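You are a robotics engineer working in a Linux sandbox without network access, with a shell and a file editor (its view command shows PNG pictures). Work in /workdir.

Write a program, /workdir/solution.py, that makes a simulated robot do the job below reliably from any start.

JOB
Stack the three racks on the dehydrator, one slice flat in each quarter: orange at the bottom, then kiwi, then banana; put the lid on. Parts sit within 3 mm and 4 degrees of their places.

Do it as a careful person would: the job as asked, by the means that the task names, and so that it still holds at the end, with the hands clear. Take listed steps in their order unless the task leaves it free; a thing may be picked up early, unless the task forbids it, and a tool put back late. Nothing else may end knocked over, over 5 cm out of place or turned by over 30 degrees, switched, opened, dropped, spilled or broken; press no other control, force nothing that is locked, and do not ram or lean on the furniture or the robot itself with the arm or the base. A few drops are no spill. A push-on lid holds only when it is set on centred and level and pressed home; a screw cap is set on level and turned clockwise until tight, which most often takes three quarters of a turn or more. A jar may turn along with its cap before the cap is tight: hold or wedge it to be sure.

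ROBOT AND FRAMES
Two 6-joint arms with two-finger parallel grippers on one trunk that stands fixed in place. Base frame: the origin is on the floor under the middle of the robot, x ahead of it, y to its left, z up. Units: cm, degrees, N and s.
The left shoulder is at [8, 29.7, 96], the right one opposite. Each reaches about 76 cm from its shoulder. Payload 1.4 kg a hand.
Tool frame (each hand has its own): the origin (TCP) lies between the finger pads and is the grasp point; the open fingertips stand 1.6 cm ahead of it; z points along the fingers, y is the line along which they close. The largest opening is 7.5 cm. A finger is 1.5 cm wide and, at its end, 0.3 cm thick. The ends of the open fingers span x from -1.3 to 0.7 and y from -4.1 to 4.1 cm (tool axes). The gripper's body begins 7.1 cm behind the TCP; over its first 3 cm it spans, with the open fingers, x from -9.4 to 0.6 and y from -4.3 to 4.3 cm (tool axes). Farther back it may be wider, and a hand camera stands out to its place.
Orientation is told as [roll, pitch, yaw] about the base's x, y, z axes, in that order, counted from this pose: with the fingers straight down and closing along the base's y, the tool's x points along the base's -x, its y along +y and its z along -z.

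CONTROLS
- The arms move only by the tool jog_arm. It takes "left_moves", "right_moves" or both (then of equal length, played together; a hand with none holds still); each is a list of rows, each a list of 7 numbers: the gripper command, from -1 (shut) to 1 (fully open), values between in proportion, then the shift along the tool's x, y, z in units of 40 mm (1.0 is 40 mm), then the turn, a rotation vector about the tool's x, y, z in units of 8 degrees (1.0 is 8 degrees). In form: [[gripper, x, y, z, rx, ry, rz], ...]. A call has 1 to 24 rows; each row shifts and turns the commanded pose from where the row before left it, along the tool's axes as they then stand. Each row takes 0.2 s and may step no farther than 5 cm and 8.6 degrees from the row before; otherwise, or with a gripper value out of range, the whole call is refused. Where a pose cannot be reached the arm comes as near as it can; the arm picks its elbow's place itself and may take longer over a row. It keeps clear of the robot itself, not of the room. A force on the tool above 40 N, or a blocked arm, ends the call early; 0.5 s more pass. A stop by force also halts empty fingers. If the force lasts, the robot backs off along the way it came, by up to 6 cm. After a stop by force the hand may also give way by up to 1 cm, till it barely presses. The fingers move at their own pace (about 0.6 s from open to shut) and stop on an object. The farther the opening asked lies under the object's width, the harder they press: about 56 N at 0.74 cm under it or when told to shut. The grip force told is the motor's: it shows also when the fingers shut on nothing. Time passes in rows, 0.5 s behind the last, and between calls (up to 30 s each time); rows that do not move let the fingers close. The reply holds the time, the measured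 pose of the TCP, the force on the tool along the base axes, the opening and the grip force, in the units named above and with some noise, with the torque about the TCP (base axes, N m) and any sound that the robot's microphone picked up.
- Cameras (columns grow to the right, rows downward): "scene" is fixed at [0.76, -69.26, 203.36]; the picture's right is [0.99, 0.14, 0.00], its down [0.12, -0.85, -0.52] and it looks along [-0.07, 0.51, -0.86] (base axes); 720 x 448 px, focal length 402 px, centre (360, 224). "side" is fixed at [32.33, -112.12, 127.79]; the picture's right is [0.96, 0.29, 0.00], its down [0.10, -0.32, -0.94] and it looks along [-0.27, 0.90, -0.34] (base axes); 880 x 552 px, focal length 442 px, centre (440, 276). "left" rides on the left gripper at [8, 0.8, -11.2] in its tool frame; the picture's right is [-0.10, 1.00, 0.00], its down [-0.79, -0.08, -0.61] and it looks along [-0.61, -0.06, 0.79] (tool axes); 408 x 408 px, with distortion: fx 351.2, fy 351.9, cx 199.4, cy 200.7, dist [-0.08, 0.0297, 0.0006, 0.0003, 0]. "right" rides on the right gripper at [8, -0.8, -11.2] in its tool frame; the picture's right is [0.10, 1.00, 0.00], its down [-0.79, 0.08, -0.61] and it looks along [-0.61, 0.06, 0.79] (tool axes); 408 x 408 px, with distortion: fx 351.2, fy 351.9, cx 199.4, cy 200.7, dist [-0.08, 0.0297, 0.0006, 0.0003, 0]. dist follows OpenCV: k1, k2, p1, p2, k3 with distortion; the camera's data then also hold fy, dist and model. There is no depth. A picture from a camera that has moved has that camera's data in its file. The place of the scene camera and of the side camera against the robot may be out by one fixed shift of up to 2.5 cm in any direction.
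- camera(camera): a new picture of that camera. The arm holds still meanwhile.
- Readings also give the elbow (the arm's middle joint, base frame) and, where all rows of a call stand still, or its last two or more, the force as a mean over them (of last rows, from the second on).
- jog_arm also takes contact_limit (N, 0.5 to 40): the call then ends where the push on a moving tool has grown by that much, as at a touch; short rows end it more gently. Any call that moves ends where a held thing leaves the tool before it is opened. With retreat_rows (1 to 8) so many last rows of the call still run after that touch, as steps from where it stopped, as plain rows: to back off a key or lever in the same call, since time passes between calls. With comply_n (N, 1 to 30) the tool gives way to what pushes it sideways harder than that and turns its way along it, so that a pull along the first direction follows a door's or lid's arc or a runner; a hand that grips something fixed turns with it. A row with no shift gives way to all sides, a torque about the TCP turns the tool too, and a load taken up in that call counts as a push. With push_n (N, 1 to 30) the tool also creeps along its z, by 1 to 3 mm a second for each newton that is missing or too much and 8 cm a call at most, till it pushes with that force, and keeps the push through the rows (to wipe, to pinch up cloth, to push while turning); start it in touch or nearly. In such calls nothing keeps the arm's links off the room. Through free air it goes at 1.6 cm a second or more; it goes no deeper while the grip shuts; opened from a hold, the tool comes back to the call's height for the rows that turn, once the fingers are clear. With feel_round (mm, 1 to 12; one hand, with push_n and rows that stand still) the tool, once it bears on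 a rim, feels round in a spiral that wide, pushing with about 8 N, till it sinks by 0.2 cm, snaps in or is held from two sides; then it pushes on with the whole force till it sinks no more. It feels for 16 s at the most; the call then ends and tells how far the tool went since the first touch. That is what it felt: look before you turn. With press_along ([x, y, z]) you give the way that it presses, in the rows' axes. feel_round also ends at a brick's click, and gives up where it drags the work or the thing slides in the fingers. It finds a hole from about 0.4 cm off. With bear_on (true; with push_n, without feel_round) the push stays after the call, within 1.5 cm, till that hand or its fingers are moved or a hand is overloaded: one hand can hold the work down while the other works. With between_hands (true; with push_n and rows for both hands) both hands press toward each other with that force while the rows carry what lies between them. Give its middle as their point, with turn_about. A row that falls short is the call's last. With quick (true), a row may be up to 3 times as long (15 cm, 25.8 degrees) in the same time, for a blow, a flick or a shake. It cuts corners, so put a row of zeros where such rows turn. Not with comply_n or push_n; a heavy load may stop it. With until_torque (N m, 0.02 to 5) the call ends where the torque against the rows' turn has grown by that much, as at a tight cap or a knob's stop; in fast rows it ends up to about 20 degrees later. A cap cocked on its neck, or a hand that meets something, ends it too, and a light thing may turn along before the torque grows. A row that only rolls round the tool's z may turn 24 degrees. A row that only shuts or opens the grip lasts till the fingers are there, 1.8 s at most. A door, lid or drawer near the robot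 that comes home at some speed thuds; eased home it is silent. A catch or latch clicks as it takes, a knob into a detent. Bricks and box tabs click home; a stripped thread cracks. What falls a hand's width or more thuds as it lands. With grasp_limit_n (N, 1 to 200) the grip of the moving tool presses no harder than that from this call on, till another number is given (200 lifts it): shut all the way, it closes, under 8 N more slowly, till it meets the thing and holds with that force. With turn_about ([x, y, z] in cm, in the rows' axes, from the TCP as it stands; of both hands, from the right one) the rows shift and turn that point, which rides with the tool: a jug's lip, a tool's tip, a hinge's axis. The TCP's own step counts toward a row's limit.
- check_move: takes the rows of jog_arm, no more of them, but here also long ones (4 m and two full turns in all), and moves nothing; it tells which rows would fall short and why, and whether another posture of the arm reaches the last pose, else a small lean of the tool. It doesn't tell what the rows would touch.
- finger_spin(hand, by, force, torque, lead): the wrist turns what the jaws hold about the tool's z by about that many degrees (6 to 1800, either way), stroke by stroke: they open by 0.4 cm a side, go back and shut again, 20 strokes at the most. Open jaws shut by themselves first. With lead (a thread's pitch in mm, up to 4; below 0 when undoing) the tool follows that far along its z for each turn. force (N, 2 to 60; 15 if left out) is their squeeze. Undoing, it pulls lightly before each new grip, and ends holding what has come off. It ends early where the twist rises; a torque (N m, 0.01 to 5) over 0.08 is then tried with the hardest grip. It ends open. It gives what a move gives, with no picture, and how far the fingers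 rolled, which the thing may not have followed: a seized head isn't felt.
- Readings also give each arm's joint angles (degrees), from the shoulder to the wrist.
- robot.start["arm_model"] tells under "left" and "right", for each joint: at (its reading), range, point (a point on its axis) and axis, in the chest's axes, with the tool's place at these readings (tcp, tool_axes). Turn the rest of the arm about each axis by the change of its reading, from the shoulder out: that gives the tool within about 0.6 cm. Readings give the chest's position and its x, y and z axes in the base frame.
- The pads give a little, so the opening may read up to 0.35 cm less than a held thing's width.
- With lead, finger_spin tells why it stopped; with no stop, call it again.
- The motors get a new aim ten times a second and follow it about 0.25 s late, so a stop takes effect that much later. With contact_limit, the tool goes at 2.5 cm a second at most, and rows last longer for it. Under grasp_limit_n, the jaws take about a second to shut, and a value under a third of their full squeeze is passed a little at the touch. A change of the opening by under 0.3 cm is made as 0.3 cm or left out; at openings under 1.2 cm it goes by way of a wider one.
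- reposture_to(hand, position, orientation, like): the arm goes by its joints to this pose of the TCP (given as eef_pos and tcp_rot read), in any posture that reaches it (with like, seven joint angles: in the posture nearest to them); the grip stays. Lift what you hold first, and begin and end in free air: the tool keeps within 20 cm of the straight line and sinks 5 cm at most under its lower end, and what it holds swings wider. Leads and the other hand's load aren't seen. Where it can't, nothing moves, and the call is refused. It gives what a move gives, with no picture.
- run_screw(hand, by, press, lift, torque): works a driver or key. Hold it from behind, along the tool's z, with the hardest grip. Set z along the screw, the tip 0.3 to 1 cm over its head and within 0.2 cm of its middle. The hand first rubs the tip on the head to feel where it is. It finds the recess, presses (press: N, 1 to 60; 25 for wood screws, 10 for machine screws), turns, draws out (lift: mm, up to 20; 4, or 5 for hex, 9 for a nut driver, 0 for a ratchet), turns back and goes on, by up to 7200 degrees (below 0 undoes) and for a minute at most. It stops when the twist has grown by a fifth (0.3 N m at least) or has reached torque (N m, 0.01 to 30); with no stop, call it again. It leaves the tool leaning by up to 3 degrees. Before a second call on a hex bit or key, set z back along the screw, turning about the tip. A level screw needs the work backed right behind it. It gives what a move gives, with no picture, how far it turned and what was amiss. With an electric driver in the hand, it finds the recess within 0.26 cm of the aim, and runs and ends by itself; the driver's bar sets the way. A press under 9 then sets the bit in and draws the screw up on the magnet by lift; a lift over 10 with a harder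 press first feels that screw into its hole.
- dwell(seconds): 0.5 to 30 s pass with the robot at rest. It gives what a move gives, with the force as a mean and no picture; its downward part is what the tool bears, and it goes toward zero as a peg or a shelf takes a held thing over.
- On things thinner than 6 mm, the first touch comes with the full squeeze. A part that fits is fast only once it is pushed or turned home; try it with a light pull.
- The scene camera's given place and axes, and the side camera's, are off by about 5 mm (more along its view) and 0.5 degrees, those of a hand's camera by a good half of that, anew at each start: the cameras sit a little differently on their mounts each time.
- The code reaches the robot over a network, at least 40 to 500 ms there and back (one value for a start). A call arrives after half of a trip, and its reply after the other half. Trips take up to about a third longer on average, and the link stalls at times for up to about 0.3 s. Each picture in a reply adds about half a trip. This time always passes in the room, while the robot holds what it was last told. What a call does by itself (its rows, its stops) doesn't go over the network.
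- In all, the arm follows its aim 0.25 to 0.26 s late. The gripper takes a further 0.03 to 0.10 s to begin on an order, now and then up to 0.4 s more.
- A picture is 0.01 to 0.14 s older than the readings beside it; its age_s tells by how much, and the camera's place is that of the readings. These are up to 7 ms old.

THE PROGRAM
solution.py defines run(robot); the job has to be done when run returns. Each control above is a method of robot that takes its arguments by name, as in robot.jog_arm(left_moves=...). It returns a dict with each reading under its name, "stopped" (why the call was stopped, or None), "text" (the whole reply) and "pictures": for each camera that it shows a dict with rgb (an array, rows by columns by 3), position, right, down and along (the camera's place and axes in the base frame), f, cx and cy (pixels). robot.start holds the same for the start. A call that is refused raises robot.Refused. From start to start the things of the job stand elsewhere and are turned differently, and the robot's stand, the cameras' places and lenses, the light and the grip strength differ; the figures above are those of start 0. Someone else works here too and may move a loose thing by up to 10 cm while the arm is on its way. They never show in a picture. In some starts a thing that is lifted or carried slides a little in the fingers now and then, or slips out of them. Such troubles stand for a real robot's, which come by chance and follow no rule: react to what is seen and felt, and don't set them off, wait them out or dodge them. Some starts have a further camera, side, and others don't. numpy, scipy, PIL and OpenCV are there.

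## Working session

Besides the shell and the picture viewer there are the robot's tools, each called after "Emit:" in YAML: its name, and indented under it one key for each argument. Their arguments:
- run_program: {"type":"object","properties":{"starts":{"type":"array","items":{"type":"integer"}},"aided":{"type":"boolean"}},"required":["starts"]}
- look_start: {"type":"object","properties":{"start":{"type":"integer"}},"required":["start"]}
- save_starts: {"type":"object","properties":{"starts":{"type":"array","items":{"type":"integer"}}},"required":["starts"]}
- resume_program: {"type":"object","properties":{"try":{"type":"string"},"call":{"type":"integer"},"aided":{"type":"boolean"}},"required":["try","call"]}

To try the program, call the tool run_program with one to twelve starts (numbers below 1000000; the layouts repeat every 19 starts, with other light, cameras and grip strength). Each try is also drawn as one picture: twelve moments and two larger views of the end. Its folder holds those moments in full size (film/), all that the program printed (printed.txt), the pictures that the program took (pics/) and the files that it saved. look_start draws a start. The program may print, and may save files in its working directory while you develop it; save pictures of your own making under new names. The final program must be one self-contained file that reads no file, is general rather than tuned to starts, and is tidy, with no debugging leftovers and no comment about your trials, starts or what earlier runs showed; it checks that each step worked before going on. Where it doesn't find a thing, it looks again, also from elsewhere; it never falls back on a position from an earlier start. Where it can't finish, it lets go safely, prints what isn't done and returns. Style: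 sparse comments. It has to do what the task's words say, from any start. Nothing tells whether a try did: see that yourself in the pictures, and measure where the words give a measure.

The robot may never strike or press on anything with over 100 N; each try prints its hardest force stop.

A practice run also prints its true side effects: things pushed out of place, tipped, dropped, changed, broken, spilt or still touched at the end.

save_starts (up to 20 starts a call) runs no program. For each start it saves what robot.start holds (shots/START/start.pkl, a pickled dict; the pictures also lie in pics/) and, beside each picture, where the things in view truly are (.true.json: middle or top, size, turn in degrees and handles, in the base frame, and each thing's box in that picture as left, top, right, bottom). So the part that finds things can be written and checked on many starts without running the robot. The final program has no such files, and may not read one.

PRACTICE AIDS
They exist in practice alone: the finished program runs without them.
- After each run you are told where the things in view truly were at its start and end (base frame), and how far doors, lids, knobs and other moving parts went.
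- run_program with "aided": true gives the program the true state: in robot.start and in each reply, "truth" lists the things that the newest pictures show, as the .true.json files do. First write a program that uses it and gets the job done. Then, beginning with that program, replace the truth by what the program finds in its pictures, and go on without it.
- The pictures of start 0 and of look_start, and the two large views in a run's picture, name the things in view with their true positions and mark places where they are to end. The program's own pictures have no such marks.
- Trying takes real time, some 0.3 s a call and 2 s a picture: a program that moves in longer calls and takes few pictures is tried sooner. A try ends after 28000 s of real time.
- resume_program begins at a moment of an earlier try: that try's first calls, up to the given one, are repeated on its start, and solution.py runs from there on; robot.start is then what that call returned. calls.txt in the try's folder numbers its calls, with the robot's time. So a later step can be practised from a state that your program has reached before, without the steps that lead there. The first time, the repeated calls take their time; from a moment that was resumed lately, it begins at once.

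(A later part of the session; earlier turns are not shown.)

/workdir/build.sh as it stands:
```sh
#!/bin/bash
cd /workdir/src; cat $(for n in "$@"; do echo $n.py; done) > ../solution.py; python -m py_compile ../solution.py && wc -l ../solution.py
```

```bash
cd /workdir && wc -l src/*.py && cat mk.sh && cat src/arm.py
```

```text
   243 src/arm.py
   100 src/dbg.py
    26 src/exp1.py
    27 src/exp10.py
    46 src/exp2.py
    54 src/exp3.py
    11 src/exp4.py
     9 src/exp5.py
    17 src/exp6.py
    37 src/exp7.py
    49 src/exp8.py
    29 src/exp9.py
    47 src/exp_common.py
    87 src/find.py
   364 src/job.py
    74 src/job0.py
   158 src/kin.py
    42 src/models.py
   259 src/parts.py
   124 src/plan.py
   119 src/room.py
   204 src/see.py
   291 src/table.py
  2417 total
#!/bin/bash
cd /workdir; ./build.sh kin see models parts find arm room table plan job dbg "$@"


# ---------------------------------------------------------------- the arms

class Trouble(Exception):
    """A step did not work out."""


def reading(reply, hand):
    spin = Rotation.from_euler("xyz", reply[f"{hand}_tcp_rot"], degrees=True).as_matrix()
    return pose(spin @ FINGERS_DOWN, reply[f"{hand}_eef_pos"])


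def camera_frame(picture):
    axes = np.array([picture["right"], picture["down"], picture["along"]]).T
    return pose(Rotation.from_matrix(axes).as_matrix(), picture["position"])


class Arm:
    """Moves one hand in true poses; `errors` holds what its readings are out by (joints, foot, tool)."""

    OPEN, UNLIMITED = 7.5, 200
    SPREAD = np.concatenate([np.radians([1.5, 1.5, 1.5, 3, 3, 3]), [0.7] * 3, np.radians([0.7] * 3),
                             [0.4] * 3, np.radians([1.5] * 3)])

    def __init__(self, robot, hand):
        start = robot.start
        self.robot, self.hand, self.reply = robot, hand, start
        self.kin = Kinematics(start["arm_model"][hand], pose(np.array(start["chest axes"]).T, start["chest position"]))
        self.errors = np.zeros(18)
        self.aim = self.read
        self.lag = np.zeros(6)
        self.opening = self.OPEN
        self.cast = np.ones(3, np.float32)
        self.held = None
        self.mount = inv(self.read) @ camera_frame(start["pictures"][hand])

    @property
    def read(self):
        return reading(self.reply, self.hand)

    @property
    def gap(self):
        return self.reply[f"{self.hand}_finger_gap"]

    @property
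    def holds(self):
        return bool(self.held) and -1.3 < self.gap - self.held[0].kind.width < 0.25

    @property
    def tool(self):
        return self.locate(self.read)[0]

    @property
    def load(self):
        return apply(self.held[1], shell(self.held[0].kind)) if self.held else np.zeros((0, 3))

    def locate(self, read):
        """The true pose for a reading, and the frames of the links."""
        joints = self.kin.inverse(read)[0]
        foot = pose(None, self.kin.foot)
        root = nudge(foot, self.errors[6:12]) @ inv(foot)
        links = [root @ frame for frame in self.kin.frames(joints + np.degrees(self.errors[:6]))]
        tool = links[-1] @ inv(self.kin.frames(joints)[-1]) @ read
        return nudge(tool, self.errors[12:]), links

    def sway(self, read, frame):
        """The true pose for a reading, and how each error moves a frame that rides on the hand."""
        tool, links = self.locate(read)
        frame = tool @ frame

        def about(centre, axis):
            return [*np.cross(axis, frame[:3, 3] - centre), *axis]

        columns = [about(apply(link, point), link[:3, :3] @ axis)
                   for link, point, axis in zip(links, self.kin.points, self.kin.axes)]
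        for centre, axes in ((self.kin.foot, np.eye(3)), (tool[:3, 3], tool[:3, :3].T)):
            columns += [[*axis, 0, 0, 0] for axis in axes] + [about(centre, axis) for axis in axes]
        return frame, np.kron(np.eye(2), frame[:3, :3].T) @ np.array(columns).T

    def reading_for(self, tool, rounds=3):
        read = tool
        for _ in range(rounds):
            read = read @ inv(self.locate(read)[0]) @ tool
        return read

    def margin(self, tool):
        return self.kin.margin(self.reading_for(tool, 1))

    def send(self, aims, **options):
        """Commands a list of poses, one to a row. Gives the reason if the robot stopped early."""
        for first in range(0, len(aims), 24):
            path = [self.aim, *aims[first:first + 24]]
            steps = [twist_between(a, b) for a, b in zip(path, path[1:])]
            rows = [[2 * self.opening / self.OPEN - 1, *(step[:3] / 4).tolist(), *(np.degrees(step[3:]) / 8).tolist()]
                    for step in steps]
            self.reply = self.robot.jog_arm(**{f"{self.hand}_moves": rows}, **options)
            self.aim = path[-1]
            if self.reply["stopped"]:
                passed = [between(a, b, share) for a, b in zip(path, path[1:]) for share in np.linspace(0, 1, 21)]
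                self.aim = min(passed, key=lambda aim: np.dot(distance(aim, self.read), (1, 0.1)))
                return self.reply["stopped"]
        return None

    def move(self, *goals, step=3.0, rest=0, **options):
        """Goes along straight lines through true poses."""
        aims, last = [], self.aim
        for goal in goals:
            aim = nudge(self.reading_for(goal), self.lag)
            far, angle = distance(last, aim)
            count = max(1, math.ceil(far / step), math.ceil(angle / min(2.4 * step, 7)))
            aims += [between(last, aim, (k + 1) / count) for k in range(count)]
            last = aim
        return self.send(aims + [last] * rest, **options)

    def settle(self, goal, within=0.13, tries=5):
        """Takes up what friction and sag leave between the command and the reading."""
        for attempt in range(tries):
            miss = twist_between(self.tool, goal)
            if max(np.linalg.norm(miss[:3]), 10 * np.linalg.norm(miss[3:])) < within * (1 + attempt / 6):
                break
            self.lag = np.clip(self.lag + 0.7 * miss, -np.repeat([1.5, 0.06], 3), np.repeat([1.5, 0.06], 3))
            if self.move(goal, rest=1):
                raise Trouble(f"the {self.hand} arm was stopped")

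    def grip(self, opening, force=None):
        self.opening = min(opening, self.OPEN)
        self.send([self.aim] * 2, **({"grasp_limit_n": force} if force else {}))
        return self.gap

    def shoot(self):
        return self.robot.camera(camera=self.hand)["pictures"][self.hand], self.read, self.gap

    def view(self, picture, read, gap):
        view = View(picture, self.locate(read)[0] @ self.mount, self.cast)
        view.arm, view.read = self, read
        hide_hand(view, self.mount, gap)
        return view

    def look(self):
        return self.view(*self.shoot())


# ---------------------------------------------------------------- calibration from what the hands see

class Place:
    """Where a part rests, level, until it is moved. `height` is that of its origin over the table."""

    def __init__(self, kind, frame, height=None):
        self.kind, self.height = kind, height or getattr(kind, "origin", 0.0)
        self.sighting = self.in_rack = None
        self.put(frame)

    def put(self, frame):
        self.frame = levelled(frame)

    @property
    def centre(self):
        return self.frame[:3, 3]

    @property
    def yaw(self):
        return heading(self.frame[:3, 0])

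    @property
    def seen(self):
        """Its pose, tilt included, by the latest picture."""
        if self.sighting is None:
            return self.frame
        arm, read, local = self.sighting
        return arm.locate(read)[0] @ arm.mount @ local

    @property
    def likely(self):
        """Its pose by the latest picture, with the distance drawn toward that of its known height."""
        seen = self.seen
        if self.sighting is None:
            return seen
        eye = (seen @ inv(self.sighting[2]))[:3, 3]
        return pose(self.frame[:3, :3], on_ray(eye, seen[:3, 3], (seen[2, 3] + self.centre[2]) / 2))


class Calibration:
    """Fits the errors of both arms, the table's height and the parts' places to all sightings."""

    PLAY = math.radians(0.12)

    def __init__(self, arms, table):
        self.arms, self.table = arms, table
        self.sightings, self.places, self.doubt = [], [], None

    def compare(self, place, arm, read, local, blur):
        """What a sighting misses its place by, how that depends on the unknowns, and its noise."""
        frame, sway = arm.sway(read, arm.mount @ local)
        own = 18 * len(self.arms)
        slope = np.zeros((6, own + 1 + 3 * len(self.places)))
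        slope[:, 18 * self.arms.index(arm):][:, :18] = sway
        slope[2, own] = -1
        slope[[0, 1, 5], own + 1 + 3 * self.places.index(place) + np.arange(3)] = -1
        return twist_between(place.frame, frame), slope, blur + self.PLAY ** 2 * sway[:, :6] @ sway[:, :6].T

    def add(self, place, fit):
        sighting = (place, fit.view.arm, fit.view.read, fit.local, np.linalg.inv(fit.info + fit.prior))
        if place in self.places:
            miss, slope, noise = self.compare(*sighting)
            level = np.ix_([0, 1, 5], [0, 1, 5])
            doubt = (slope @ self.doubt @ slope.T + noise)[level] + np.diag([0.05, 0.05, 0.003]) ** 2
            if miss[[0, 1, 5]] @ np.linalg.solve(doubt, miss[[0, 1, 5]]) > 25:
                note("moved", place.kind.name, miss)
                self.release(place)
        if place not in self.places:
            place.put(fit.frame)
            self.places.append(place)
        self.sightings.append(sighting)
        self.solve()

    def release(self, place):
        """Keeps the sightings of a part that leaves its place."""
        if place in self.places:
            former = self.places[self.places.index(place)] = Place(place.kind, place.frame, place.height)
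            self.sightings = [(former if seen is place else seen, *rest) for seen, *rest in self.sightings]

    def solve(self):
        own = 18 * len(self.arms)
        stiffness = np.concatenate([Arm.SPREAD] * len(self.arms) + [np.full(1 + 3 * len(self.places), 20.0)]) ** -2.0
        for leniency in (400, 25, 25):
            normal, pull = np.diag(stiffness), np.zeros(len(stiffness))
            pull[:own] = stiffness[:own] * np.concatenate([arm.errors for arm in self.arms])
            for place in self.places:
                place.frame[2, 3] = self.table + place.height
            for sighting in self.sightings:
                miss, slope, noise = self.compare(*sighting)
                weight = np.linalg.inv(noise)
                weight /= 1 + miss @ weight @ miss / leniency
                normal += slope.T @ weight @ slope
                pull += slope.T @ weight @ miss
            self.doubt = np.linalg.inv(normal)
            step = -self.doubt @ pull
            for arm, change in zip(self.arms, step[:own].reshape(-1, 18)):
                arm.errors = arm.errors + change
            self.table += step[own]
            for place, (x, y, yaw) in zip(self.places, step[own + 1:].reshape(-1, 3)):
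                place.frame = nudge(place.frame, np.array([x, y, step[own], 0, 0, yaw]))
```

```bash
cd /workdir && cat src/job.py
```

```text
# ---------------------------------------------------------------- handling the parts

class Job(Table):
    SEATS = {Base: 0.87, Rack: 3.3}

    def __init__(self, robot):
        super().__init__(robot)
        self.bays = []

    # -- picking up

    def glimpse(self, part, view):
        """Whether a picture shows a part; what it shows is taken in."""
        before = part.sighting
        if isinstance(part.kind, Fruit):
            self.notice_slices(view, part.centre, 12)
            fit = self.over_stack(part.centre) and self.sight(self.top, view)
            if fit:
                self.learn(self.top, fit)
        else:
            fit = self.sight(part, view, 11)
            if fit:
                self.update(part, fit)
        return part.sighting is not before

    def revisit(self, part, arm):
        """Looks for a part from farther off, and forgets it if it is not there."""
        for away, turned in ((22, 0), (28, 25), (20, -25)):
            self.face(arm, part.centre, away, row=10, turned=turned)
            if self.glimpse(part, arm.look()):
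                return True
            if part not in self.loose:
                break
        self.forget(part)
        self.hints.append((part.kind, part.centre))
        return False

    def forget(self, part):
        self.calibration.release(part)
        self.loose = [place for place in self.loose if place is not part]

    def approach(self, arm, part, hover, opening):
        """Goes to a pose near a part and makes sure that the part is still where it was."""
        planned, arm.opening = part.frame.copy(), opening
        self.go(arm, hover)
        if not self.glimpse(part, arm.look()):
            note("unseen", part.kind.name)
            if not self.revisit(part, arm):
                raise Trouble(f"the {part.kind.name} is gone from its place")
            arm.opening = opening
            self.go(arm, hover)
        far, angle = distance(planned, part.frame)
        if far > 1.0 or angle > 6:
            raise Trouble(f"the {part.kind.name} lies elsewhere")

    def take(self, arm, part, yaw, lean):
        kind = part.kind
        self.approach(arm, part, backed(grasp_on(kind, part.frame, yaw, lean), 6), kind.width + kind.spare)
        frame = part.likely
        goal = grasp_on(kind, frame, yaw, lean)
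        note("seen", kind.name, twist_between(part.frame, part.seen), check(part.seen, kind))
        self.reach(arm, backed(goal, 1.8), 0.2)
        self.reach(arm, goal, 0.12, step=0.6)
        note("at grasp", twist_between(arm.tool, goal), "lag", arm.lag, "F", arm.reply[f"{arm.hand}_ft_force"])
        # Jaws that start to shut from close by meet the part gently.
        first = arm.grip(kind.width + kind.ease, Arm.UNLIMITED)
        arm.grip(0, kind.squeeze)
        note("grip", first, arm.gap, arm.reply[f"{arm.hand}_grasp_force"])
        held = inv(arm.tool) @ frame @ pose(turn(yaw if isinstance(kind, Fruit) else 0))
        held[1, 3] -= apply(held, kind.hold * UP)[1]
        arm.held = part, held
        if not arm.holds:
            arm.held = None
            arm.grip(max(kind.width, arm.gap) + kind.spare)
            arm.move(backed(goal, 4))
            raise Trouble(f"the fingers missed the {kind.name}")
        if not isinstance(kind, Fruit) and part.height == kind.origin and tilt(part.frame) < 3:
            self.bays.append(Place(kind, part.frame))
        self.forget(part)
        if arm.move(shifted(goal, 1.5 * UP), step=0.8):
            raise Trouble(f"the {kind.name} could not be lifted")

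    def reach(self, arm, goal, within, step=1.5):
        if arm.move(goal, step=step, rest=1):
            raise Trouble(f"the {arm.hand} arm was stopped")
        arm.settle(goal, within)

    # -- putting down

    def measure_load(self, arm, view):
        """Finds how the part now sits in the fingers."""
        part, held = arm.held
        if not arm.holds:
            raise Trouble(f"the {part.kind.name} slipped out")
        guess = arm.tool @ held
        if isinstance(part.kind, Fruit):
            fit = part.kind.measure(view, guess, arm.gap)
        else:
            fit = part.kind.measure(view, guess)
            fit = fit and fit.turned_toward(heading(guess[:3, 0]), part.kind.period)
        note("load", *((fit.share, fit.count, twist_between(guess, fit.frame)) if fit else ("none",)), check(fit.frame if fit else guess, part.kind))
        if fit and distance(guess, fit.frame)[0] < 2:
            seen = arm.mount @ fit.local
            if isinstance(part.kind, Fruit):
                # A slice's distance from the camera is less sure than its bearing.
                ray = seen[:3, 3] - arm.mount[:3, 3]
                ray /= np.linalg.norm(ray)
                seen = shifted(seen, -0.7 * ray * np.clip((seen - held)[:3, 3] @ ray, -0.35, 0.35))
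                if distance(seen, held)[1] < 5:
                    seen[:3, :3] = held[:3, :3]
            arm.held = part, seen

    def put_yaw(self, arm, target):
        room, held = self.room(), inv(arm.held[1])
        yaws = range(0, 360, 5 if isinstance(target.kind, Fruit) else 90)
        worth, yaw = max((merit(room, arm, target.frame @ pose(turn(yaw)) @ held, target.opening, target.hover), yaw) for yaw in yaws)
        if not np.isfinite(worth):
            raise Trouble(f"the {target.kind.name} cannot be put down as it is held")
        return pose(turn(yaw))

    def put(self, arm, target):
        part, spin = arm.held[0], self.put_yaw(arm, target)
        self.go(arm, shifted(target.frame @ spin @ inv(arm.held[1]), target.hover * UP))
        view = arm.look()
        self.measure_load(arm, view)
        frame = target.frame
        if isinstance(part.kind, Fruit):
            if target.support is self.top:
                view.hide_slice(part.kind, arm.tool @ arm.held[1])
                fit = self.sight(self.top, view, 11)
                note("rack", *((fit.share, fit.count, twist_between(self.top.frame, fit.frame)) if fit else ("none",)))
                if fit:
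                    before = self.top.frame
                    self.learn(self.top, fit)
                    if distance(before, self.top.frame)[0] > 1:
                        raise Trouble("the dehydrator stands elsewhere")
                    frame = levelled(self.top.seen @ target.local)
            self.lay(arm, frame @ spin @ inv(arm.held[1]), target)
        else:
            self.seat(arm, frame @ spin @ inv(arm.held[1]), target)
        return part

    def let_go(self, arm, target):
        part, held = arm.held
        part.height, part.sighting, part.in_rack = target.place().height, None, None
        part.put(pose(None, (arm.tool @ held)[:3, 3]) if isinstance(part.kind, Fruit) else arm.tool @ held)
        self.loose.append(part)
        arm.held = None
        arm.grip(target.opening)
        arm.move(shifted(arm.tool, (target.hover + 0.5) * UP), step=1.5, rest=1)

    def lay(self, arm, goal, target):
        arm.settle(shifted(goal, target.hover * UP), 0.3)
        self.reach(arm, shifted(goal, 0.7 * UP), 0.15)
        self.reach(arm, shifted(goal, 0.12 * UP), 0.1, step=0.4)
        note("at put", twist_between(arm.tool, goal), "F", arm.reply[f"{arm.hand}_ft_force"], told_near(arm.tool @ arm.held[1], target.kind))
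        self.let_go(arm, target)

    def seat(self, arm, goal, target):
        self.reach(arm, shifted(goal, 1.4 * UP), 0.12)
        for limit in (6, 12, 18):
            stopped = arm.move(shifted(goal, -0.4 * UP), step=0.25, rest=1, contact_limit=limit)
            note("lower", twist_between(goal, arm.tool), arm.tool[2, 3] - goal[2, 3], "F", arm.reply[f"{arm.hand}_ft_force"])
            if not stopped or arm.tool[2, 3] < goal[2, 3] + 0.15:
                break
        self.measure_load(arm, arm.look())
        if target.exact and not self.sits(arm.tool @ arm.held[1], target.frame):
            raise Trouble(f"the {target.kind.name} did not go down")
        self.let_go(arm, target)

    def carry(self, move):
        note("MOVE", move.part.kind.name, move.arm.hand, move.merit, "lean", move.lean, move.part.centre, "to", move.target.centre, move.target.exact)
        self.take(move.arm, move.part, move.yaw, move.lean)
        self.put(move.arm, move.target)

    def recover(self):
        """Frees the hands after a step that failed."""
        for arm in self.arms:
            if arm.held and arm.holds:
                part = arm.held[0]
                try:
                    arm.move(shifted(arm.tool, 2 * UP))
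                    self.put(arm, Target(part.kind, part, np.eye(4), exact=False))
                except Trouble:
                    if arm.holds:
                        arm.move(pose(arm.tool[:3, :3], [*arm.tool[:2, 3], self.height + 1.5]), step=0.5, contact_limit=8)
            if arm.held:
                note("lost", arm.held[0].kind.name, arm.tool[:3, 3])
                self.hints.append((arm.held[0].kind, (arm.tool @ arm.held[1])[:3, 3]))
                arm.held = None
                arm.grip(min(arm.gap + 1.5, Arm.OPEN))
            if self.room().clearance(arm, arm.tool) < 2:
                arm.move(shifted(arm.tool, 3 * UP))

    def persist(self, step, tries):
        """Repeats a step until it says that its work is done."""
        for _ in range(tries):
            try:
                if step():
                    return
            except Trouble as trouble:
                note("TROUBLE", trouble)
                self.recover()
        raise Trouble("too many tries failed")

    def account_for(self, kind, count, least):
        """Looks where parts were lost while some of a kind are missing, and everywhere if too few are left."""
        points = {tuple(np.round(point[:2] / 5)): point for lost, point in self.hints if lost is kind}
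        self.hints = [hint for hint in self.hints if hint[0] is not kind]
        for point in reversed(points.values()):
            point = np.array([*point[:2], self.top.centre[2] if self.over_stack(point) else self.height + 1])
            for away, turned in ((26, 0), (32, 30), (26, -30)):
                if len(self.all(kind)) < count:
                    arm = self.nearer_arm(point)
                    self.face(arm, point, away, row=10, turned=turned)
                    view = arm.look()
                    if isinstance(kind, Fruit):
                        self.notice_slices(view, point, 18)
                    else:
                        self.gather(kind, [view])
        self.search(kind, least)
        if len(self.all(kind)) < least:
            raise Trouble(f"no {kind.name} was found")

    # -- the racks and the lid

    def draw_closer(self, pull):
        arm, part, planned = pull.arm, pull.part, pull.part.centre.copy()
        note("PULL", part.kind.name, part.centre, (pull.end - pull.start)[:3, 3], tilt(pose(pull.start[:3, :3] @ FINGERS_DOWN)))
        self.approach(arm, part, shifted(backed(pull.start, 3), 3 * UP), CLAW)
        start, end = (shifted(tool, part.likely[:3, 3] - planned) for tool in (pull.start, pull.end))
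        way = (end - start)[:3, 3] * [1, 1, 0] / apart(start[:3, 3], end[:3, 3])
        if part.kind is Rack:
            self.reach(arm, shifted(start, 2.2 * UP), 0.3)
            self.reach(arm, start, 0.3)
            arm.move(end, step=0.8, rest=1, contact_limit=20)
        else:
            press = pose(rot([0, math.radians(4), 0]), [1.9, 0, 0.3])
            self.reach(arm, shifted(start, 0.5 * UP), 0.2)
            arm.move(start, start @ press, end @ press, step=0.5, rest=1)
        note("pulled", arm.tool[:3, 3] - start[:3, 3], arm.reply[f"{arm.hand}_ft_force"])
        self.calibration.release(part)
        part.sighting, part.frame = None, shifted(part.frame, (arm.tool - start)[:3, 3] * [0.9, 0.9, 0])
        free = shifted(arm.tool, -0.6 * way * (part.kind is Rack))
        arm.move(free, shifted(free, 3.5 * UP), step=1.5)
        self.revisit(part, arm)
        note("drawn", part.centre - planned)

    def sits(self, frame, seat):
        """Whether a part in this pose has sunk into its seat all round."""
        rim = apply(inv(seat) @ frame, circle(HALF, 0, 4))
        note("sits", rim.mean(axis=0), rim[:, 2], told_near(frame, Rack), told_near(self.stack[0].frame, Base))
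        return rim[:, 2].max() < 0.45 and np.linalg.norm(rim.mean(axis=0)) < 0.7

    def check_top(self):
        fit = self.inspect(self.top, self.left)
        if not fit:
            raise Trouble(f"the {self.top.kind.name} on top cannot be seen")
        self.learn(self.top, fit)

    def add(self, kind):
        """One step toward the next rack or the lid. True once it sits on the stack."""
        self.account_for(kind, 4 - len(self.stack) if kind is Rack else 1, 1)
        if not any(self.over_stack(part.centre, 14) for part in self.all(kind)):
            self.check_top()
        rise = self.SEATS[self.top.kind] + kind.origin - Rack.origin
        seat, planner = Target(kind, self.top, pose(None, rise * UP)), Planner(self)
        parts = sorted(self.all(kind), key=lambda part: apart(self.left.kin.foot, part.centre))
        for part in parts:
            if self.over_stack(part.centre, 14):
                if not self.revisit(part, self.left):
                    return False
                if self.sits(part.seen, self.top.seen @ seat.local):
                    self.loose = [place for place in self.loose if not self.over_stack(place.centre)]
                    self.stack.append(part)
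                    return True
                parts = [part]
                break
        stops = [Target(kind, bay, pose(None, UP * (kind.origin - bay.height)), exact=False) for bay in self.bays]
        if self.tray and kind is Lid:
            stops.append(Target(kind, self.tray, pose(None, UP * (kind.origin + Tray.floor)), exact=False))
        if self.over_stack(parts[0].centre, 14):
            move = planner.relay(parts[0], stops, [seat]) or planner.move(parts[0], seat)
        else:
            move = best(planner.move(part, seat) for part in parts)
            if not move and kind is Lid:
                move = planner.relay(parts[0], stops, [seat])
        if move:
            self.carry(move)
            if move.target is not seat:
                self.revisit(move.part, self.nearer_arm(move.part.centre))
            return False
        pull = best(planner.pull(part) for part in parts)
        if not pull:
            raise Trouble(f"the {kind.name} is out of reach")
        self.draw_closer(pull)
        return False

    # -- the slices

    def tray_stops(self, fruit, part, planner):
        """Free spots on the tray that lie well for both arms."""
        if not self.tray:
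            return []
        spans = [np.arange(-half, half, 1.0) for half in self.tray.kind.half - fruit.radius - 1.6]
        spots = np.array([[x, y, Tray.floor + fruit.origin] for x in spans[0] for y in spans[1]])
        points = apply(self.tray.frame, spots)
        cost = sum(np.maximum(np.linalg.norm((points - arm.kin.foot)[:, :2], axis=1) - easy, 0) ** 2
                   for arm, easy in ((self.left, 45), (self.right, 56)))
        stops = []
        for index in np.argsort(cost):
            if (len(stops) < 4 and all(apart(points[index], stop.centre) > 3 for stop in stops)
                    and all(apart(points[index], other.centre) > fruit.radius + other.kind.radius + 1.5 for other in self.slices())):
                stops.append(Target(fruit, self.tray, pose(None, spots[index]), exact=False))
        return stops

    def fill(self, fruit):
        """One step toward a full top rack. True once each quarter has its slice."""
        quarters = [Target(fruit, self.top, pose(None, quarter + fruit.origin * UP)) for quarter in Rack.quarters]

        def lying_in(quarter):
            return [part for part in self.all(fruit) if np.linalg.norm(part.centre - quarter.centre) < self.tolerance]

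        if all(map(lying_in, quarters)):
            self.check_top()
            note("FINAL", *[(part.centre - quarter.centre) * 10 for quarter in quarters for part in self.all(fruit) if apart(part.centre, quarter.centre) < 2])
            if all(map(lying_in, quarters)):
                return True
        self.account_for(fruit, 4, 1 + sum(bool(lying_in(quarter)) for quarter in quarters))
        planner = Planner(self)
        empty = [quarter for quarter in quarters if not lying_in(quarter)]
        laid = [part for quarter in quarters for part in lying_in(quarter)]
        parts = [part for part in self.all(fruit) if part not in laid]
        strays = [part for part in parts if self.over_stack(part.centre)]
        if strays:
            self.tolerance += 0.04
            move = best(planner.move(part, quarter) for part in strays for quarter in empty)
        else:
            moves = [[planner.move(part, quarter) for quarter in empty] for part in parts]
            scores = np.array([[move.merit if move else -5 for move in row] for row in moves]).reshape(len(parts), len(empty))
            move = best(moves[i][j] for i, j in zip(*optimize.linear_sum_assignment(-scores)))
        if not move or move.merit < 3:
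            relays = [planner.relay(part, self.tray_stops(fruit, part, planner), empty) for part in strays or parts]
            move = best([move, *(relay._replace(merit=relay.merit - 1) for relay in relays if relay)])
        move = move or best(planner.move(part, quarter) for part in laid for quarter in empty)
        if not move:
            raise Trouble(f"no {fruit.name} slice can be brought to its quarter")
        self.carry(move)
        view = move.arm.look()
        if not self.glimpse(move.part, view):
            note("unseen after put")
            self.revisit(move.part, move.arm)
        note("laid", (move.part.centre - move.target.centre) * 10, "true", true_offset(move.part.frame, fruit))
        return False

    def do(self):
        self.survey()
        for fruit in FRUITS:
            self.persist(lambda: self.add(Rack), 10)
            self.tolerance = 0.3
            self.persist(lambda: self.fill(fruit), 20)
        self.persist(lambda: self.add(Lid), 10)
```

```bash
cd /workdir && cat src/table.py src/room.py
```

```text
# ---------------------------------------------------------------- knowing where things are

class Table:
    """What the robot knows about the table, and the looking that keeps it up to date."""

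    USUAL_HEIGHTS = (74, 78, 70, 82, 66)
    NEAR, FAR = np.array([29, 25, 0]), np.array([47, 23, 17])

    def __init__(self, robot):
        self.left, self.right = self.arms = [Arm(robot, hand) for hand in ("left", "right")]
        self.calibration = Calibration(self.arms, float(self.USUAL_HEIGHTS[0]))
        self.stack, self.loose, self.hints, self.tray = [], [], [], None
        self.shots = {arm: [(robot.start["pictures"][arm.hand], arm.read, arm.gap)] for arm in self.arms}
        self.given_mounts = {arm: arm.mount for arm in self.arms}
        for arm in self.arms:
            self.find_mount(arm)

    @property
    def height(self):
        return self.calibration.table

    @property
    def top(self):
        return self.stack[-1]

    def all(self, kind):
        return [place for place in self.loose if place.kind is kind]

    def slices(self):
        return [place for place in self.loose if isinstance(place.kind, Fruit)]

    def room(self, *without):
        places = self.stack + self.loose + [self.tray]
        return Room([place for place in places if place and place not in without], self.height)

    def over_stack(self, point, half=HALF):
        return np.abs(apply(inv(self.top.frame), point)[:2]).max() < half

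    def find_mount(self, arm):
        mount, share = find_mount([shot[0] for shot in self.shots[arm]], self.given_mounts[arm], Arm.OPEN)
        note("mount", arm.hand, share, mount[:3, 3] - self.given_mounts[arm][:3, 3])
        if share > 0.4:
            arm.mount = mount

    # -- moving about

    def station(self, arm, swivel, out, up, lean):
        return pose(turn(swivel), arm.kin.foot * [1, 1, 0]) @ tool_pose((out, 0, self.height + up), 0, lean)

    def park(self, arm):
        goal = self.station(arm, 50 if arm is self.left else -50, 27, 25, 0)
        if distance(arm.tool, goal)[0] > 4:
            self.travel(arm, self.room().route(arm, goal))

    def travel(self, arm, path):
        arm.lag = np.zeros(6)
        if arm.move(*path, step=3.3, rest=1, **({} if arm.held else {"grasp_limit_n": Arm.UNLIMITED})):
            raise Trouble(f"the {arm.hand} arm was stopped on its way")
        arm.aim = between(arm.aim, arm.read, 0.3)

    def go(self, arm, goal):
        path = self.room().route(arm, goal)
        self.park(self.right if arm is self.left else self.left)
        self.travel(arm, path)

    def face(self, arm, point, away, **how):
        """Brings a hand's camera to look at a point."""
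        room, arm.opening = self.room(), Arm.OPEN
        for tool in itertools.islice(room.viewpoints(arm, point, away, **how), 6):
            try:
                path = room.route(arm, tool)
            except Trouble:
                continue
            self.park(self.right if arm is self.left else self.left)
            return self.travel(arm, path)
        raise Trouble(f"the {arm.hand} camera finds no view")

    def nearer_arm(self, point):
        return min(self.arms, key=lambda arm: apart(arm.kin.foot, point))

    # -- measuring the square parts

    def sight(self, place, view, within=3.0):
        """Measures a part near where it is thought to be."""
        def guesses():
            yield place.seen
            for _, frame in spot(place.kind, view, place.centre, within)[:4]:
                yield frame

        view = copy.copy(view)
        for other in self.slices():
            if apart(other.centre, place.centre) < 13 and other.centre[2] > place.centre[2]:
                view.hide_slice(other.kind, other.seen)
        others = [other for other in self.all(place.kind) + self.stack if other is not place and other.kind is place.kind]
        for guess in guesses():
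            fit = place.kind.measure(view, guess)
            if (fit and abs(fit.frame[2, 3] - place.centre[2]) < 2.5
                    and all(np.linalg.norm((other.centre - fit.frame[:3, 3]) / [5, 5, 1.6]) > 1 for other in others)):
                return fit.turned_toward(place.yaw, 90)
        return None

    def learn(self, place, fit):
        place.sighting = fit.view.arm, fit.view.read, fit.local
        self.calibration.add(place, fit)
        for other in self.slices():
            if place is self.top and other.sighting and other.sighting[1] is fit.view.read and self.over_stack(other.centre):
                other.in_rack = on_ray(fit.eye, (inv(fit.local) @ other.sighting[2])[:3, 3], other.kind.origin)
            if other.in_rack is None:
                other.frame[:3, 3] = *other.seen[:2, 3], self.height + other.height
            else:
                other.frame[:3, 3] = apply(self.top.frame, other.in_rack)

    def update(self, place, fit):
        """Takes in a sighting of a part that may lie on something else."""
        if tilt(fit.frame) < 3 and abs(fit.frame[2, 3] - self.height - place.height) < 0.8:
            return self.learn(place, fit)
        self.calibration.release(place)
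        place.sighting, place.frame = (fit.view.arm, fit.view.read, fit.local), fit.frame
        note("askew", place.kind.name, fit.frame[:3, 3], tilt(fit.frame))

    def inspect(self, place, arm, ways=((24, 0, 0), (30, 25, 10), (20, -25, 15)), within=11.0):
        """Looks at a part, from elsewhere if need be. Gives the fit, or None if the part is not there."""
        for away, turned, slant in ways:
            self.face(arm, place.centre, away, row=10, turned=turned, slant=slant)
            view = arm.look()
            if place is self.top:
                self.notice_slices(view, place.centre, HALF)
            fit = self.sight(place, view, within)
            if fit:
                return fit
        return None

    # -- the first survey

    def sweep(self, arm, swivels, ring):
        arm.opening = Arm.OPEN
        for swivel in swivels:
            self.go(arm, self.station(arm, swivel, *ring))
            self.shots[arm].append(arm.shoot())
            yield arm.view(*self.shots[arm][-1])

    def spread(self, view, height):
        """The middle of the patch of table that a picture shows."""
        return np.array([*(view.frame[:3, 3] + 30 * view.frame[:3, 2])[:2], self.height + height])

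    def find_base(self):
        views = itertools.chain((arm.view(*self.shots[arm][0]) for arm in self.arms),
                                self.sweep(self.left, (-25, 0, 25, 50, -50), (33, 25, 8)),
                                self.sweep(self.right, (25, 0, -25), (33, 25, 8)))
        for view in views:
            for height in self.USUAL_HEIGHTS:
                centre = self.spread(view, Base.origin + height - self.height)
                for _, guess in spot(Base, view, centre, 28, least=0.45)[:2]:
                    fit = Base.measure(view, guess)
                    if fit and tilt(fit.frame) < 12:
                        self.calibration.table = fit.frame[2, 3] - Base.origin
                        self.stack = [Place(Base, fit.frame)]
                        return self.learn(self.stack[0], fit)
        raise Trouble("the dehydrator was not found")

    def calibrate(self, arm):
        base, good = self.stack[0], 0
        for away, turned, slant in ((27, 0, 0), (22, 35, 10), (30, -35, 20), (20, 0, 25), (32, 15, 0), (25, -15, 30)):
            self.face(arm, base.centre, away, row=10, turned=turned, slant=slant)
            self.shots[arm].append(arm.shoot())
            fit = self.sight(base, arm.view(*self.shots[arm][-1]), 11)
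            note("base", arm.hand, *((fit.share, fit.count, twist_between(base.frame, fit.frame)) if fit else ()))
            if fit:
                good += 1
                arm.cast = arm.cast * Base.cast(fit) ** (1 / good)
                self.learn(base, fit)
            if good == 4:
                break
        if not good:
            raise Trouble(f"the {arm.hand} camera cannot measure the dehydrator")
        self.find_mount(arm)
        self.calibration.solve()

    def is_free(self, point):
        """Whether a square part could stand there, within reach and clear of the known ones."""
        squares = [place for place in self.stack + self.loose if not isinstance(place.kind, Fruit)]
        return (apart(self.nearer_arm(point).kin.foot, point) < 88
                and all(apart(place.centre, point) > 16 for place in squares))

    def gather(self, kind, views):
        """Finds parts of a kind in wide views. Gives the points that these leave in doubt, the likeliest first."""
        doubtful = []
        for view in views:
            for score, guess in spot(kind, view, self.spread(view, kind.origin + 0.1), 30, least=0.33)[:4]:
                if not self.is_free(guess[:3, 3]):
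                    continue
                fit = kind.measure(view, guess)
                if not fit or tilt(fit.frame) > 6 or abs(fit.frame[2, 3] - guess[2, 3]) > 2.5:
                    doubtful.append((score, guess[:3, 3]))
                elif self.is_free(fit.frame[:3, 3]):
                    note("found", kind.name, score, fit.share, fit.count, fit.frame[:3, 3], tilt(fit.frame))
                    self.loose.append(Place(kind, fit.frame))
                    self.learn(self.loose[-1], fit)
        return [point for _, point in sorted(doubtful, key=lambda entry: -entry[0])]

    def collect(self, kind, count, views):
        """Gathers parts from wide views, and looks straight at doubtful points while some are missing."""
        tried = []
        for point in self.gather(kind, views):
            if len(self.all(kind)) < count and len(tried) < 5 and self.is_free(point) and all(apart(point, t) > 6 for t in tried):
                tried.append(point)
                arm = self.nearer_arm(point)
                share = np.clip((apart(arm.kin.foot, point) - 38) / 25, 0, 1.25)
                note("doubt", kind.name, point)
                self.gather(kind, self.sweep(arm, [heading(point - arm.kin.foot)], self.NEAR + share * (self.FAR - self.NEAR)))

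    def scan(self, arm, shift=0):
        swivels = (np.arange(-25, 80, 25) if arm is self.left else np.arange(25, -30, -25)) + shift
        return [*self.sweep(arm, swivels, self.FAR), *self.sweep(arm, swivels[::-1], self.NEAR)]

    def search(self, kind, count):
        """Sweeps the table again, from other places than before, until enough parts of a kind are known."""
        for arm, shift in ((self.left, 12), (self.right, -12), (self.left, -30), (self.right, 20)):
            if len(self.all(kind)) >= count:
                return
            views = self.scan(arm, shift)
            if isinstance(kind, Fruit):
                for view in views:
                    self.notice_slices(view, self.spread(view, 0), 26, forget=False)
            else:
                self.collect(kind, count, views)

    def survey(self):
        self.find_base()
        self.calibrate(self.left)
        self.collect(Rack, 3, self.scan(self.left))
        self.calibrate(self.right)
        self.collect(Lid, 1, self.scan(self.right) + [self.left.view(*shot) for shot in self.shots[self.left]])
        views = [arm.view(*shot) for arm in self.arms for shot in self.shots[arm]]
        self.find_tray(views)
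        for view in views:
            self.notice_slices(view, self.spread(view, 0), 26, forget=False)

    # -- the tray and the slices

    def find_tray(self, views):
        middle = np.array([*self.stack[0].centre[:2], self.height + 0.9])
        blue = known = 0
        for view in views:
            above = Overhead(view, middle, 60)
            blue, known = blue + Tray.colour(above.rgb) * above.known, known + above.known
        labels, count = ndimage.label(ndimage.binary_opening(blue > 0.4 * np.maximum(known, 1), iterations=2))
        if count:
            cells = np.argwhere(labels == 1 + np.bincount(labels.ravel())[1:].argmax())
            centre, size, angle = cv2.minAreaRect((cells * CELL).astype(np.float32))
            frame = pose(turn(angle), [*(above.corner[:2] + centre), self.height])
            self.tray = Place(Tray(*np.array(size) / 2), frame) if len(cells) * CELL ** 2 > 100 else None
            note("tray", frame[:3, 3], angle, size)

    def slices_in(self, fruit, view, centre, half):
        """Measures the slices of a fruit on the table, the tray and the top rack. Gives their fits and heights."""
        eye, room = view.frame[:3, 3], Room(self.stack, self.height)
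        in_rack = self.top.kind is Rack and self.over_stack(centre, HALF + half)
        for floor in (Tray.floor, self.top.height) if in_rack else (Tray.floor,):
            for _, guess in spot_slices(fruit, view, np.array([*centre[:2], self.height + floor + fruit.origin]), half):
                point = guess[:3, 3]
                if room.hides(eye, point) or np.linalg.norm(point - eye) > 48 or self.over_stack(point) != (floor > Tray.floor):
                    continue
                around = view.colours(apply(guess, circle(fruit.radius + 1.0, -fruit.origin)))
                bare = floor == Tray.floor and Tray.colour(around / 255).sum() < 0.25 * len(around)
                guess = shifted(guess, -UP * floor * bare)
                fit = fruit.measure(view, guess)
                if fit and abs(fit.frame[2, 3] - guess[2, 3]) < 2:
                    yield fit, guess[2, 3] - self.height

    def notice_slices(self, view, centre, half, forget=True):
        """Updates the loose slices from a picture."""
        eye, room = view.frame[:3, 3], Room(self.stack, self.height)
        for fruit in FRUITS:
            missed = [place for place in self.all(fruit) if forget and abs(place.centre - centre)[:2].max() < half - 1
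                      and view.shows(apply(place.frame, circle(fruit.radius + 0.5, 0))) and not room.hides(eye, place.centre)]
            for fit, height in self.slices_in(fruit, view, centre, half):
                twins = [place for place in self.all(fruit) if np.linalg.norm(place.centre - fit.frame[:3, 3]) < 1.4 * fruit.radius]
                place = twins[0] if twins else Place(fruit, fit.frame)
                if not twins:
                    self.loose.append(place)
                if forget or not place.sighting or np.linalg.norm(fit.local[:3, 3]) < np.linalg.norm(place.sighting[2][:3, 3]):
                    place.sighting, place.height, place.in_rack = (view.arm, view.read, fit.local), height, None
                    place.put(pose(None, [*fit.frame[:2, 3], self.height + height]))
                missed = [other for other in missed if other is not place]
            for place in missed:
                note("forget", fruit.name, place.centre)
                self.hints.append((fruit, place.centre))
            self.loose = [place for place in self.loose if place not in missed]


# ---------------------------------------------------------------- keeping clear of things

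PAD = np.array([0.1, 0.0, 1.25])
FINGER_SECTIONS = np.array([[1.6, -0.42, 0.3], [-0.95, -2.2, 0.74], [-4.1, -4.8, 2.1], [-6.15, -9.4, 2.4]])
HAND = np.array([[8.7, 0, -12.1, 1.9], *[[x, 0, -12.1, 0.8] for x in (0, 1.5, 3, 4.5, 6)],
                 *[[x, y, -7.7, 1.6] for x in (-1, -4.4, -7.8) for y in np.linspace(-3.8, 3.8, 5)],
                 *[[-4.4, 0, z, 3.8] for z in (-11, -14)], [-4.4, 0, -16.6, 5.0]])


def fingers(gap):
    depths = np.array([1.6, 1.2, 0.8, 0.3, -0.3, -0.95, -1.6, -2.2, -2.8, -3.4, -4.1, -4.8, -5.5, -6.15])
    back, thick = (np.interp(-depths, -FINGER_SECTIONS[:, 0], FINGER_SECTIONS[:, k]) for k in (1, 2))
    return np.vstack([np.column_stack([x + 0 * depths, side * (gap / 2 + y + 0 * depths), depths])
                      for x in (0.65, back) for y in (0, thick) for side in (-1, 1)])


def grasp_pose(point, yaw, lean):
    """The pads round an upright line, with the lowest corner of the fingers level with a point on it."""
    tool = tool_pose((0, 0, 0), yaw, lean)
    lowest = apply(tool, FINGER_BACK[:2])[:, 2].min()
    return shifted(tool, point - np.array([*apply(tool, PAD)[:2], lowest]))


def backed(tool, by):
    return tool @ pose(None, [0, 0, -by])


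def shell(kind):
    """Points on the underside of a part, in its own axes."""
    if isinstance(kind, Fruit):
        return circle(kind.radius, -kind.origin, 12)
    return square_grid(np.linspace(-HALF, HALF, 9), -kind.origin)


class Room:
    """Everything that stands on the table, as upright solids."""

    def __init__(self, places, table):
        self.table = table
        rows = [[*apply(place.frame, [x, y, top]), *place.frame[:2, 0], half_x, half_y, radius, floor]
                for place in places for x, y, half_x, half_y, radius, top, floor in place.kind.solids]
        self.solids = np.array([[0, 0, table, 1, 0, 500, 500, 0, True], *rows], float)

    def distances(self, points):
        x, y, top, cos, sin, half_x, half_y, radius, _ = self.solids.T
        dx, dy = points[:, :1] - x, points[:, 1:2] - y
        u, v = abs(dx * cos + dy * sin) - half_x, abs(dy * cos - dx * sin) - half_y
        aside = np.hypot(np.maximum(u, 0), np.maximum(v, 0)) + np.minimum(np.maximum(u, v), 0) - radius
        above = points[:, 2:] - top
        return np.hypot(np.maximum(aside, 0), np.maximum(above, 0)) + np.minimum(np.maximum(aside, above), 0)

    def hides(self, eye, point):
        """Whether something tall stands between a camera and a point."""
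        distances = self.distances(np.linspace(point + 0.5 * UP, eye, 40))
        return bool((distances[:, self.solids[:, 2] > point[2] + 1.5] < 0.3).any())

    def clearance(self, arm, tool, gap=None, load=None):
        """The least distance from a hand, its forearm and its load to anything."""
        near = np.vstack([fingers(arm.gap if gap is None else gap), arm.load if load is None else load])
        links = arm.kin.frames(arm.kin.inverse(tool)[0])
        forearm = np.linspace(apply(links[2], arm.kin.points[3]), apply(links[2], arm.kin.points[2]), 6)
        balls = np.vstack([apply(tool, HAND[:, :3]), forearm])
        radii = np.concatenate([HAND[:, 3], np.full(6, 5.0)])
        return min((self.distances(apply(tool, near)) + self.solids[:, -1]).min(),
                   (self.distances(balls).min(axis=1) - radii).min())

    def route(self, arm, goal):
        """Poses that lead up, round the shoulder and down to a goal, no higher than need be."""
        start, foot = arm.tool, arm.kin.foot * [1, 1, 0]
        floor = [min(2.0, self.clearance(arm, end) - 0.2) for end in (start, goal)]
        reach = min(0.3, arm.margin(start) - 0.2, arm.margin(goal) - 0.2)

        def drawn_in(tool):
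            for _ in range(25):
                if arm.margin(tool) >= reach:
                    break
                tool = shifted(tool, turn(heading(tool[:3, 3] - foot)) @ [-0.7, 0, 0])
            return tool

        def line(a, b):
            count = math.ceil(distance(a, b)[0] / 2)
            return [between(a, b, (k + 1) / count) for k in range(count)]

        def arc(a, b):
            swivels = [heading(end[:3, 3] - foot) for end in (a, b)]
            a, b = (pose(turn(-swivel)) @ shifted(end, -foot) for end, swivel in zip((a, b), swivels))
            sweep = wrap(swivels[1] - swivels[0])
            far, angle = distance(a, b)
            count = math.ceil(max(math.hypot(far, math.radians(sweep) * max(a[0, 3], b[0, 3])) / 2.8, (angle + abs(sweep)) / 6.5, 1))
            return [drawn_in(pose(turn(swivels[0] + sweep * share), foot) @ between(a, b, share))
                    for share in np.arange(1, count + 1) / count]

        for height in self.table + np.arange(0, 40, 2.0):
            if 0 < height - self.table and height <= min(start[2, 3], goal[2, 3]):
                continue
            tops = [drawn_in(shifted(end, UP * max(height - end[2, 3], 0))) for end in (start, goal)]
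            legs = line(start, tops[0]), arc(*tops), line(tops[1], goal)
            needs = floor[0], 2.0, floor[1]
            if all(self.clearance(arm, tool) >= min(need, max(floor) + 1.5) and arm.margin(tool) >= reach - 0.3
                   for leg, need in zip(legs, needs) for tool in leg):
                return [tool for leg in legs for tool in leg]
        raise Trouble(f"the {arm.hand} arm has no free way")

    def viewpoints(self, arm, point, away, row=16.0, turned=0.0, slant=0.0):
        """Free poses from which the hand's camera has a point that far off, the steepest first."""
        ray = apply(arm.mount, away * np.array([0, -math.sin(math.radians(row)), math.cos(math.radians(row))]))
        radial, found = heading(point - arm.kin.foot), []
        for lean in range(-15, 50, 5):
            for yaw in (0, -15, 15, -30, 30):
                for stretch in (1.0, 0.85, 1.2, 1.45):
                    tool = tool_pose((0, 0, 0), radial + turned + yaw, lean)
                    eye = arm.mount[:3, 3]
                    cost = abs(lean - slant) + 0.4 * abs(yaw) + 60 * abs(stretch - 1)
                    found.append((cost, shifted(tool, point - apply(tool, eye + stretch * (ray - eye)))))
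        for _, tool in sorted(found, key=lambda entry: entry[0]):
            if arm.margin(tool) > 1 and self.clearance(arm, tool) > 2.5:
                yield tool
```

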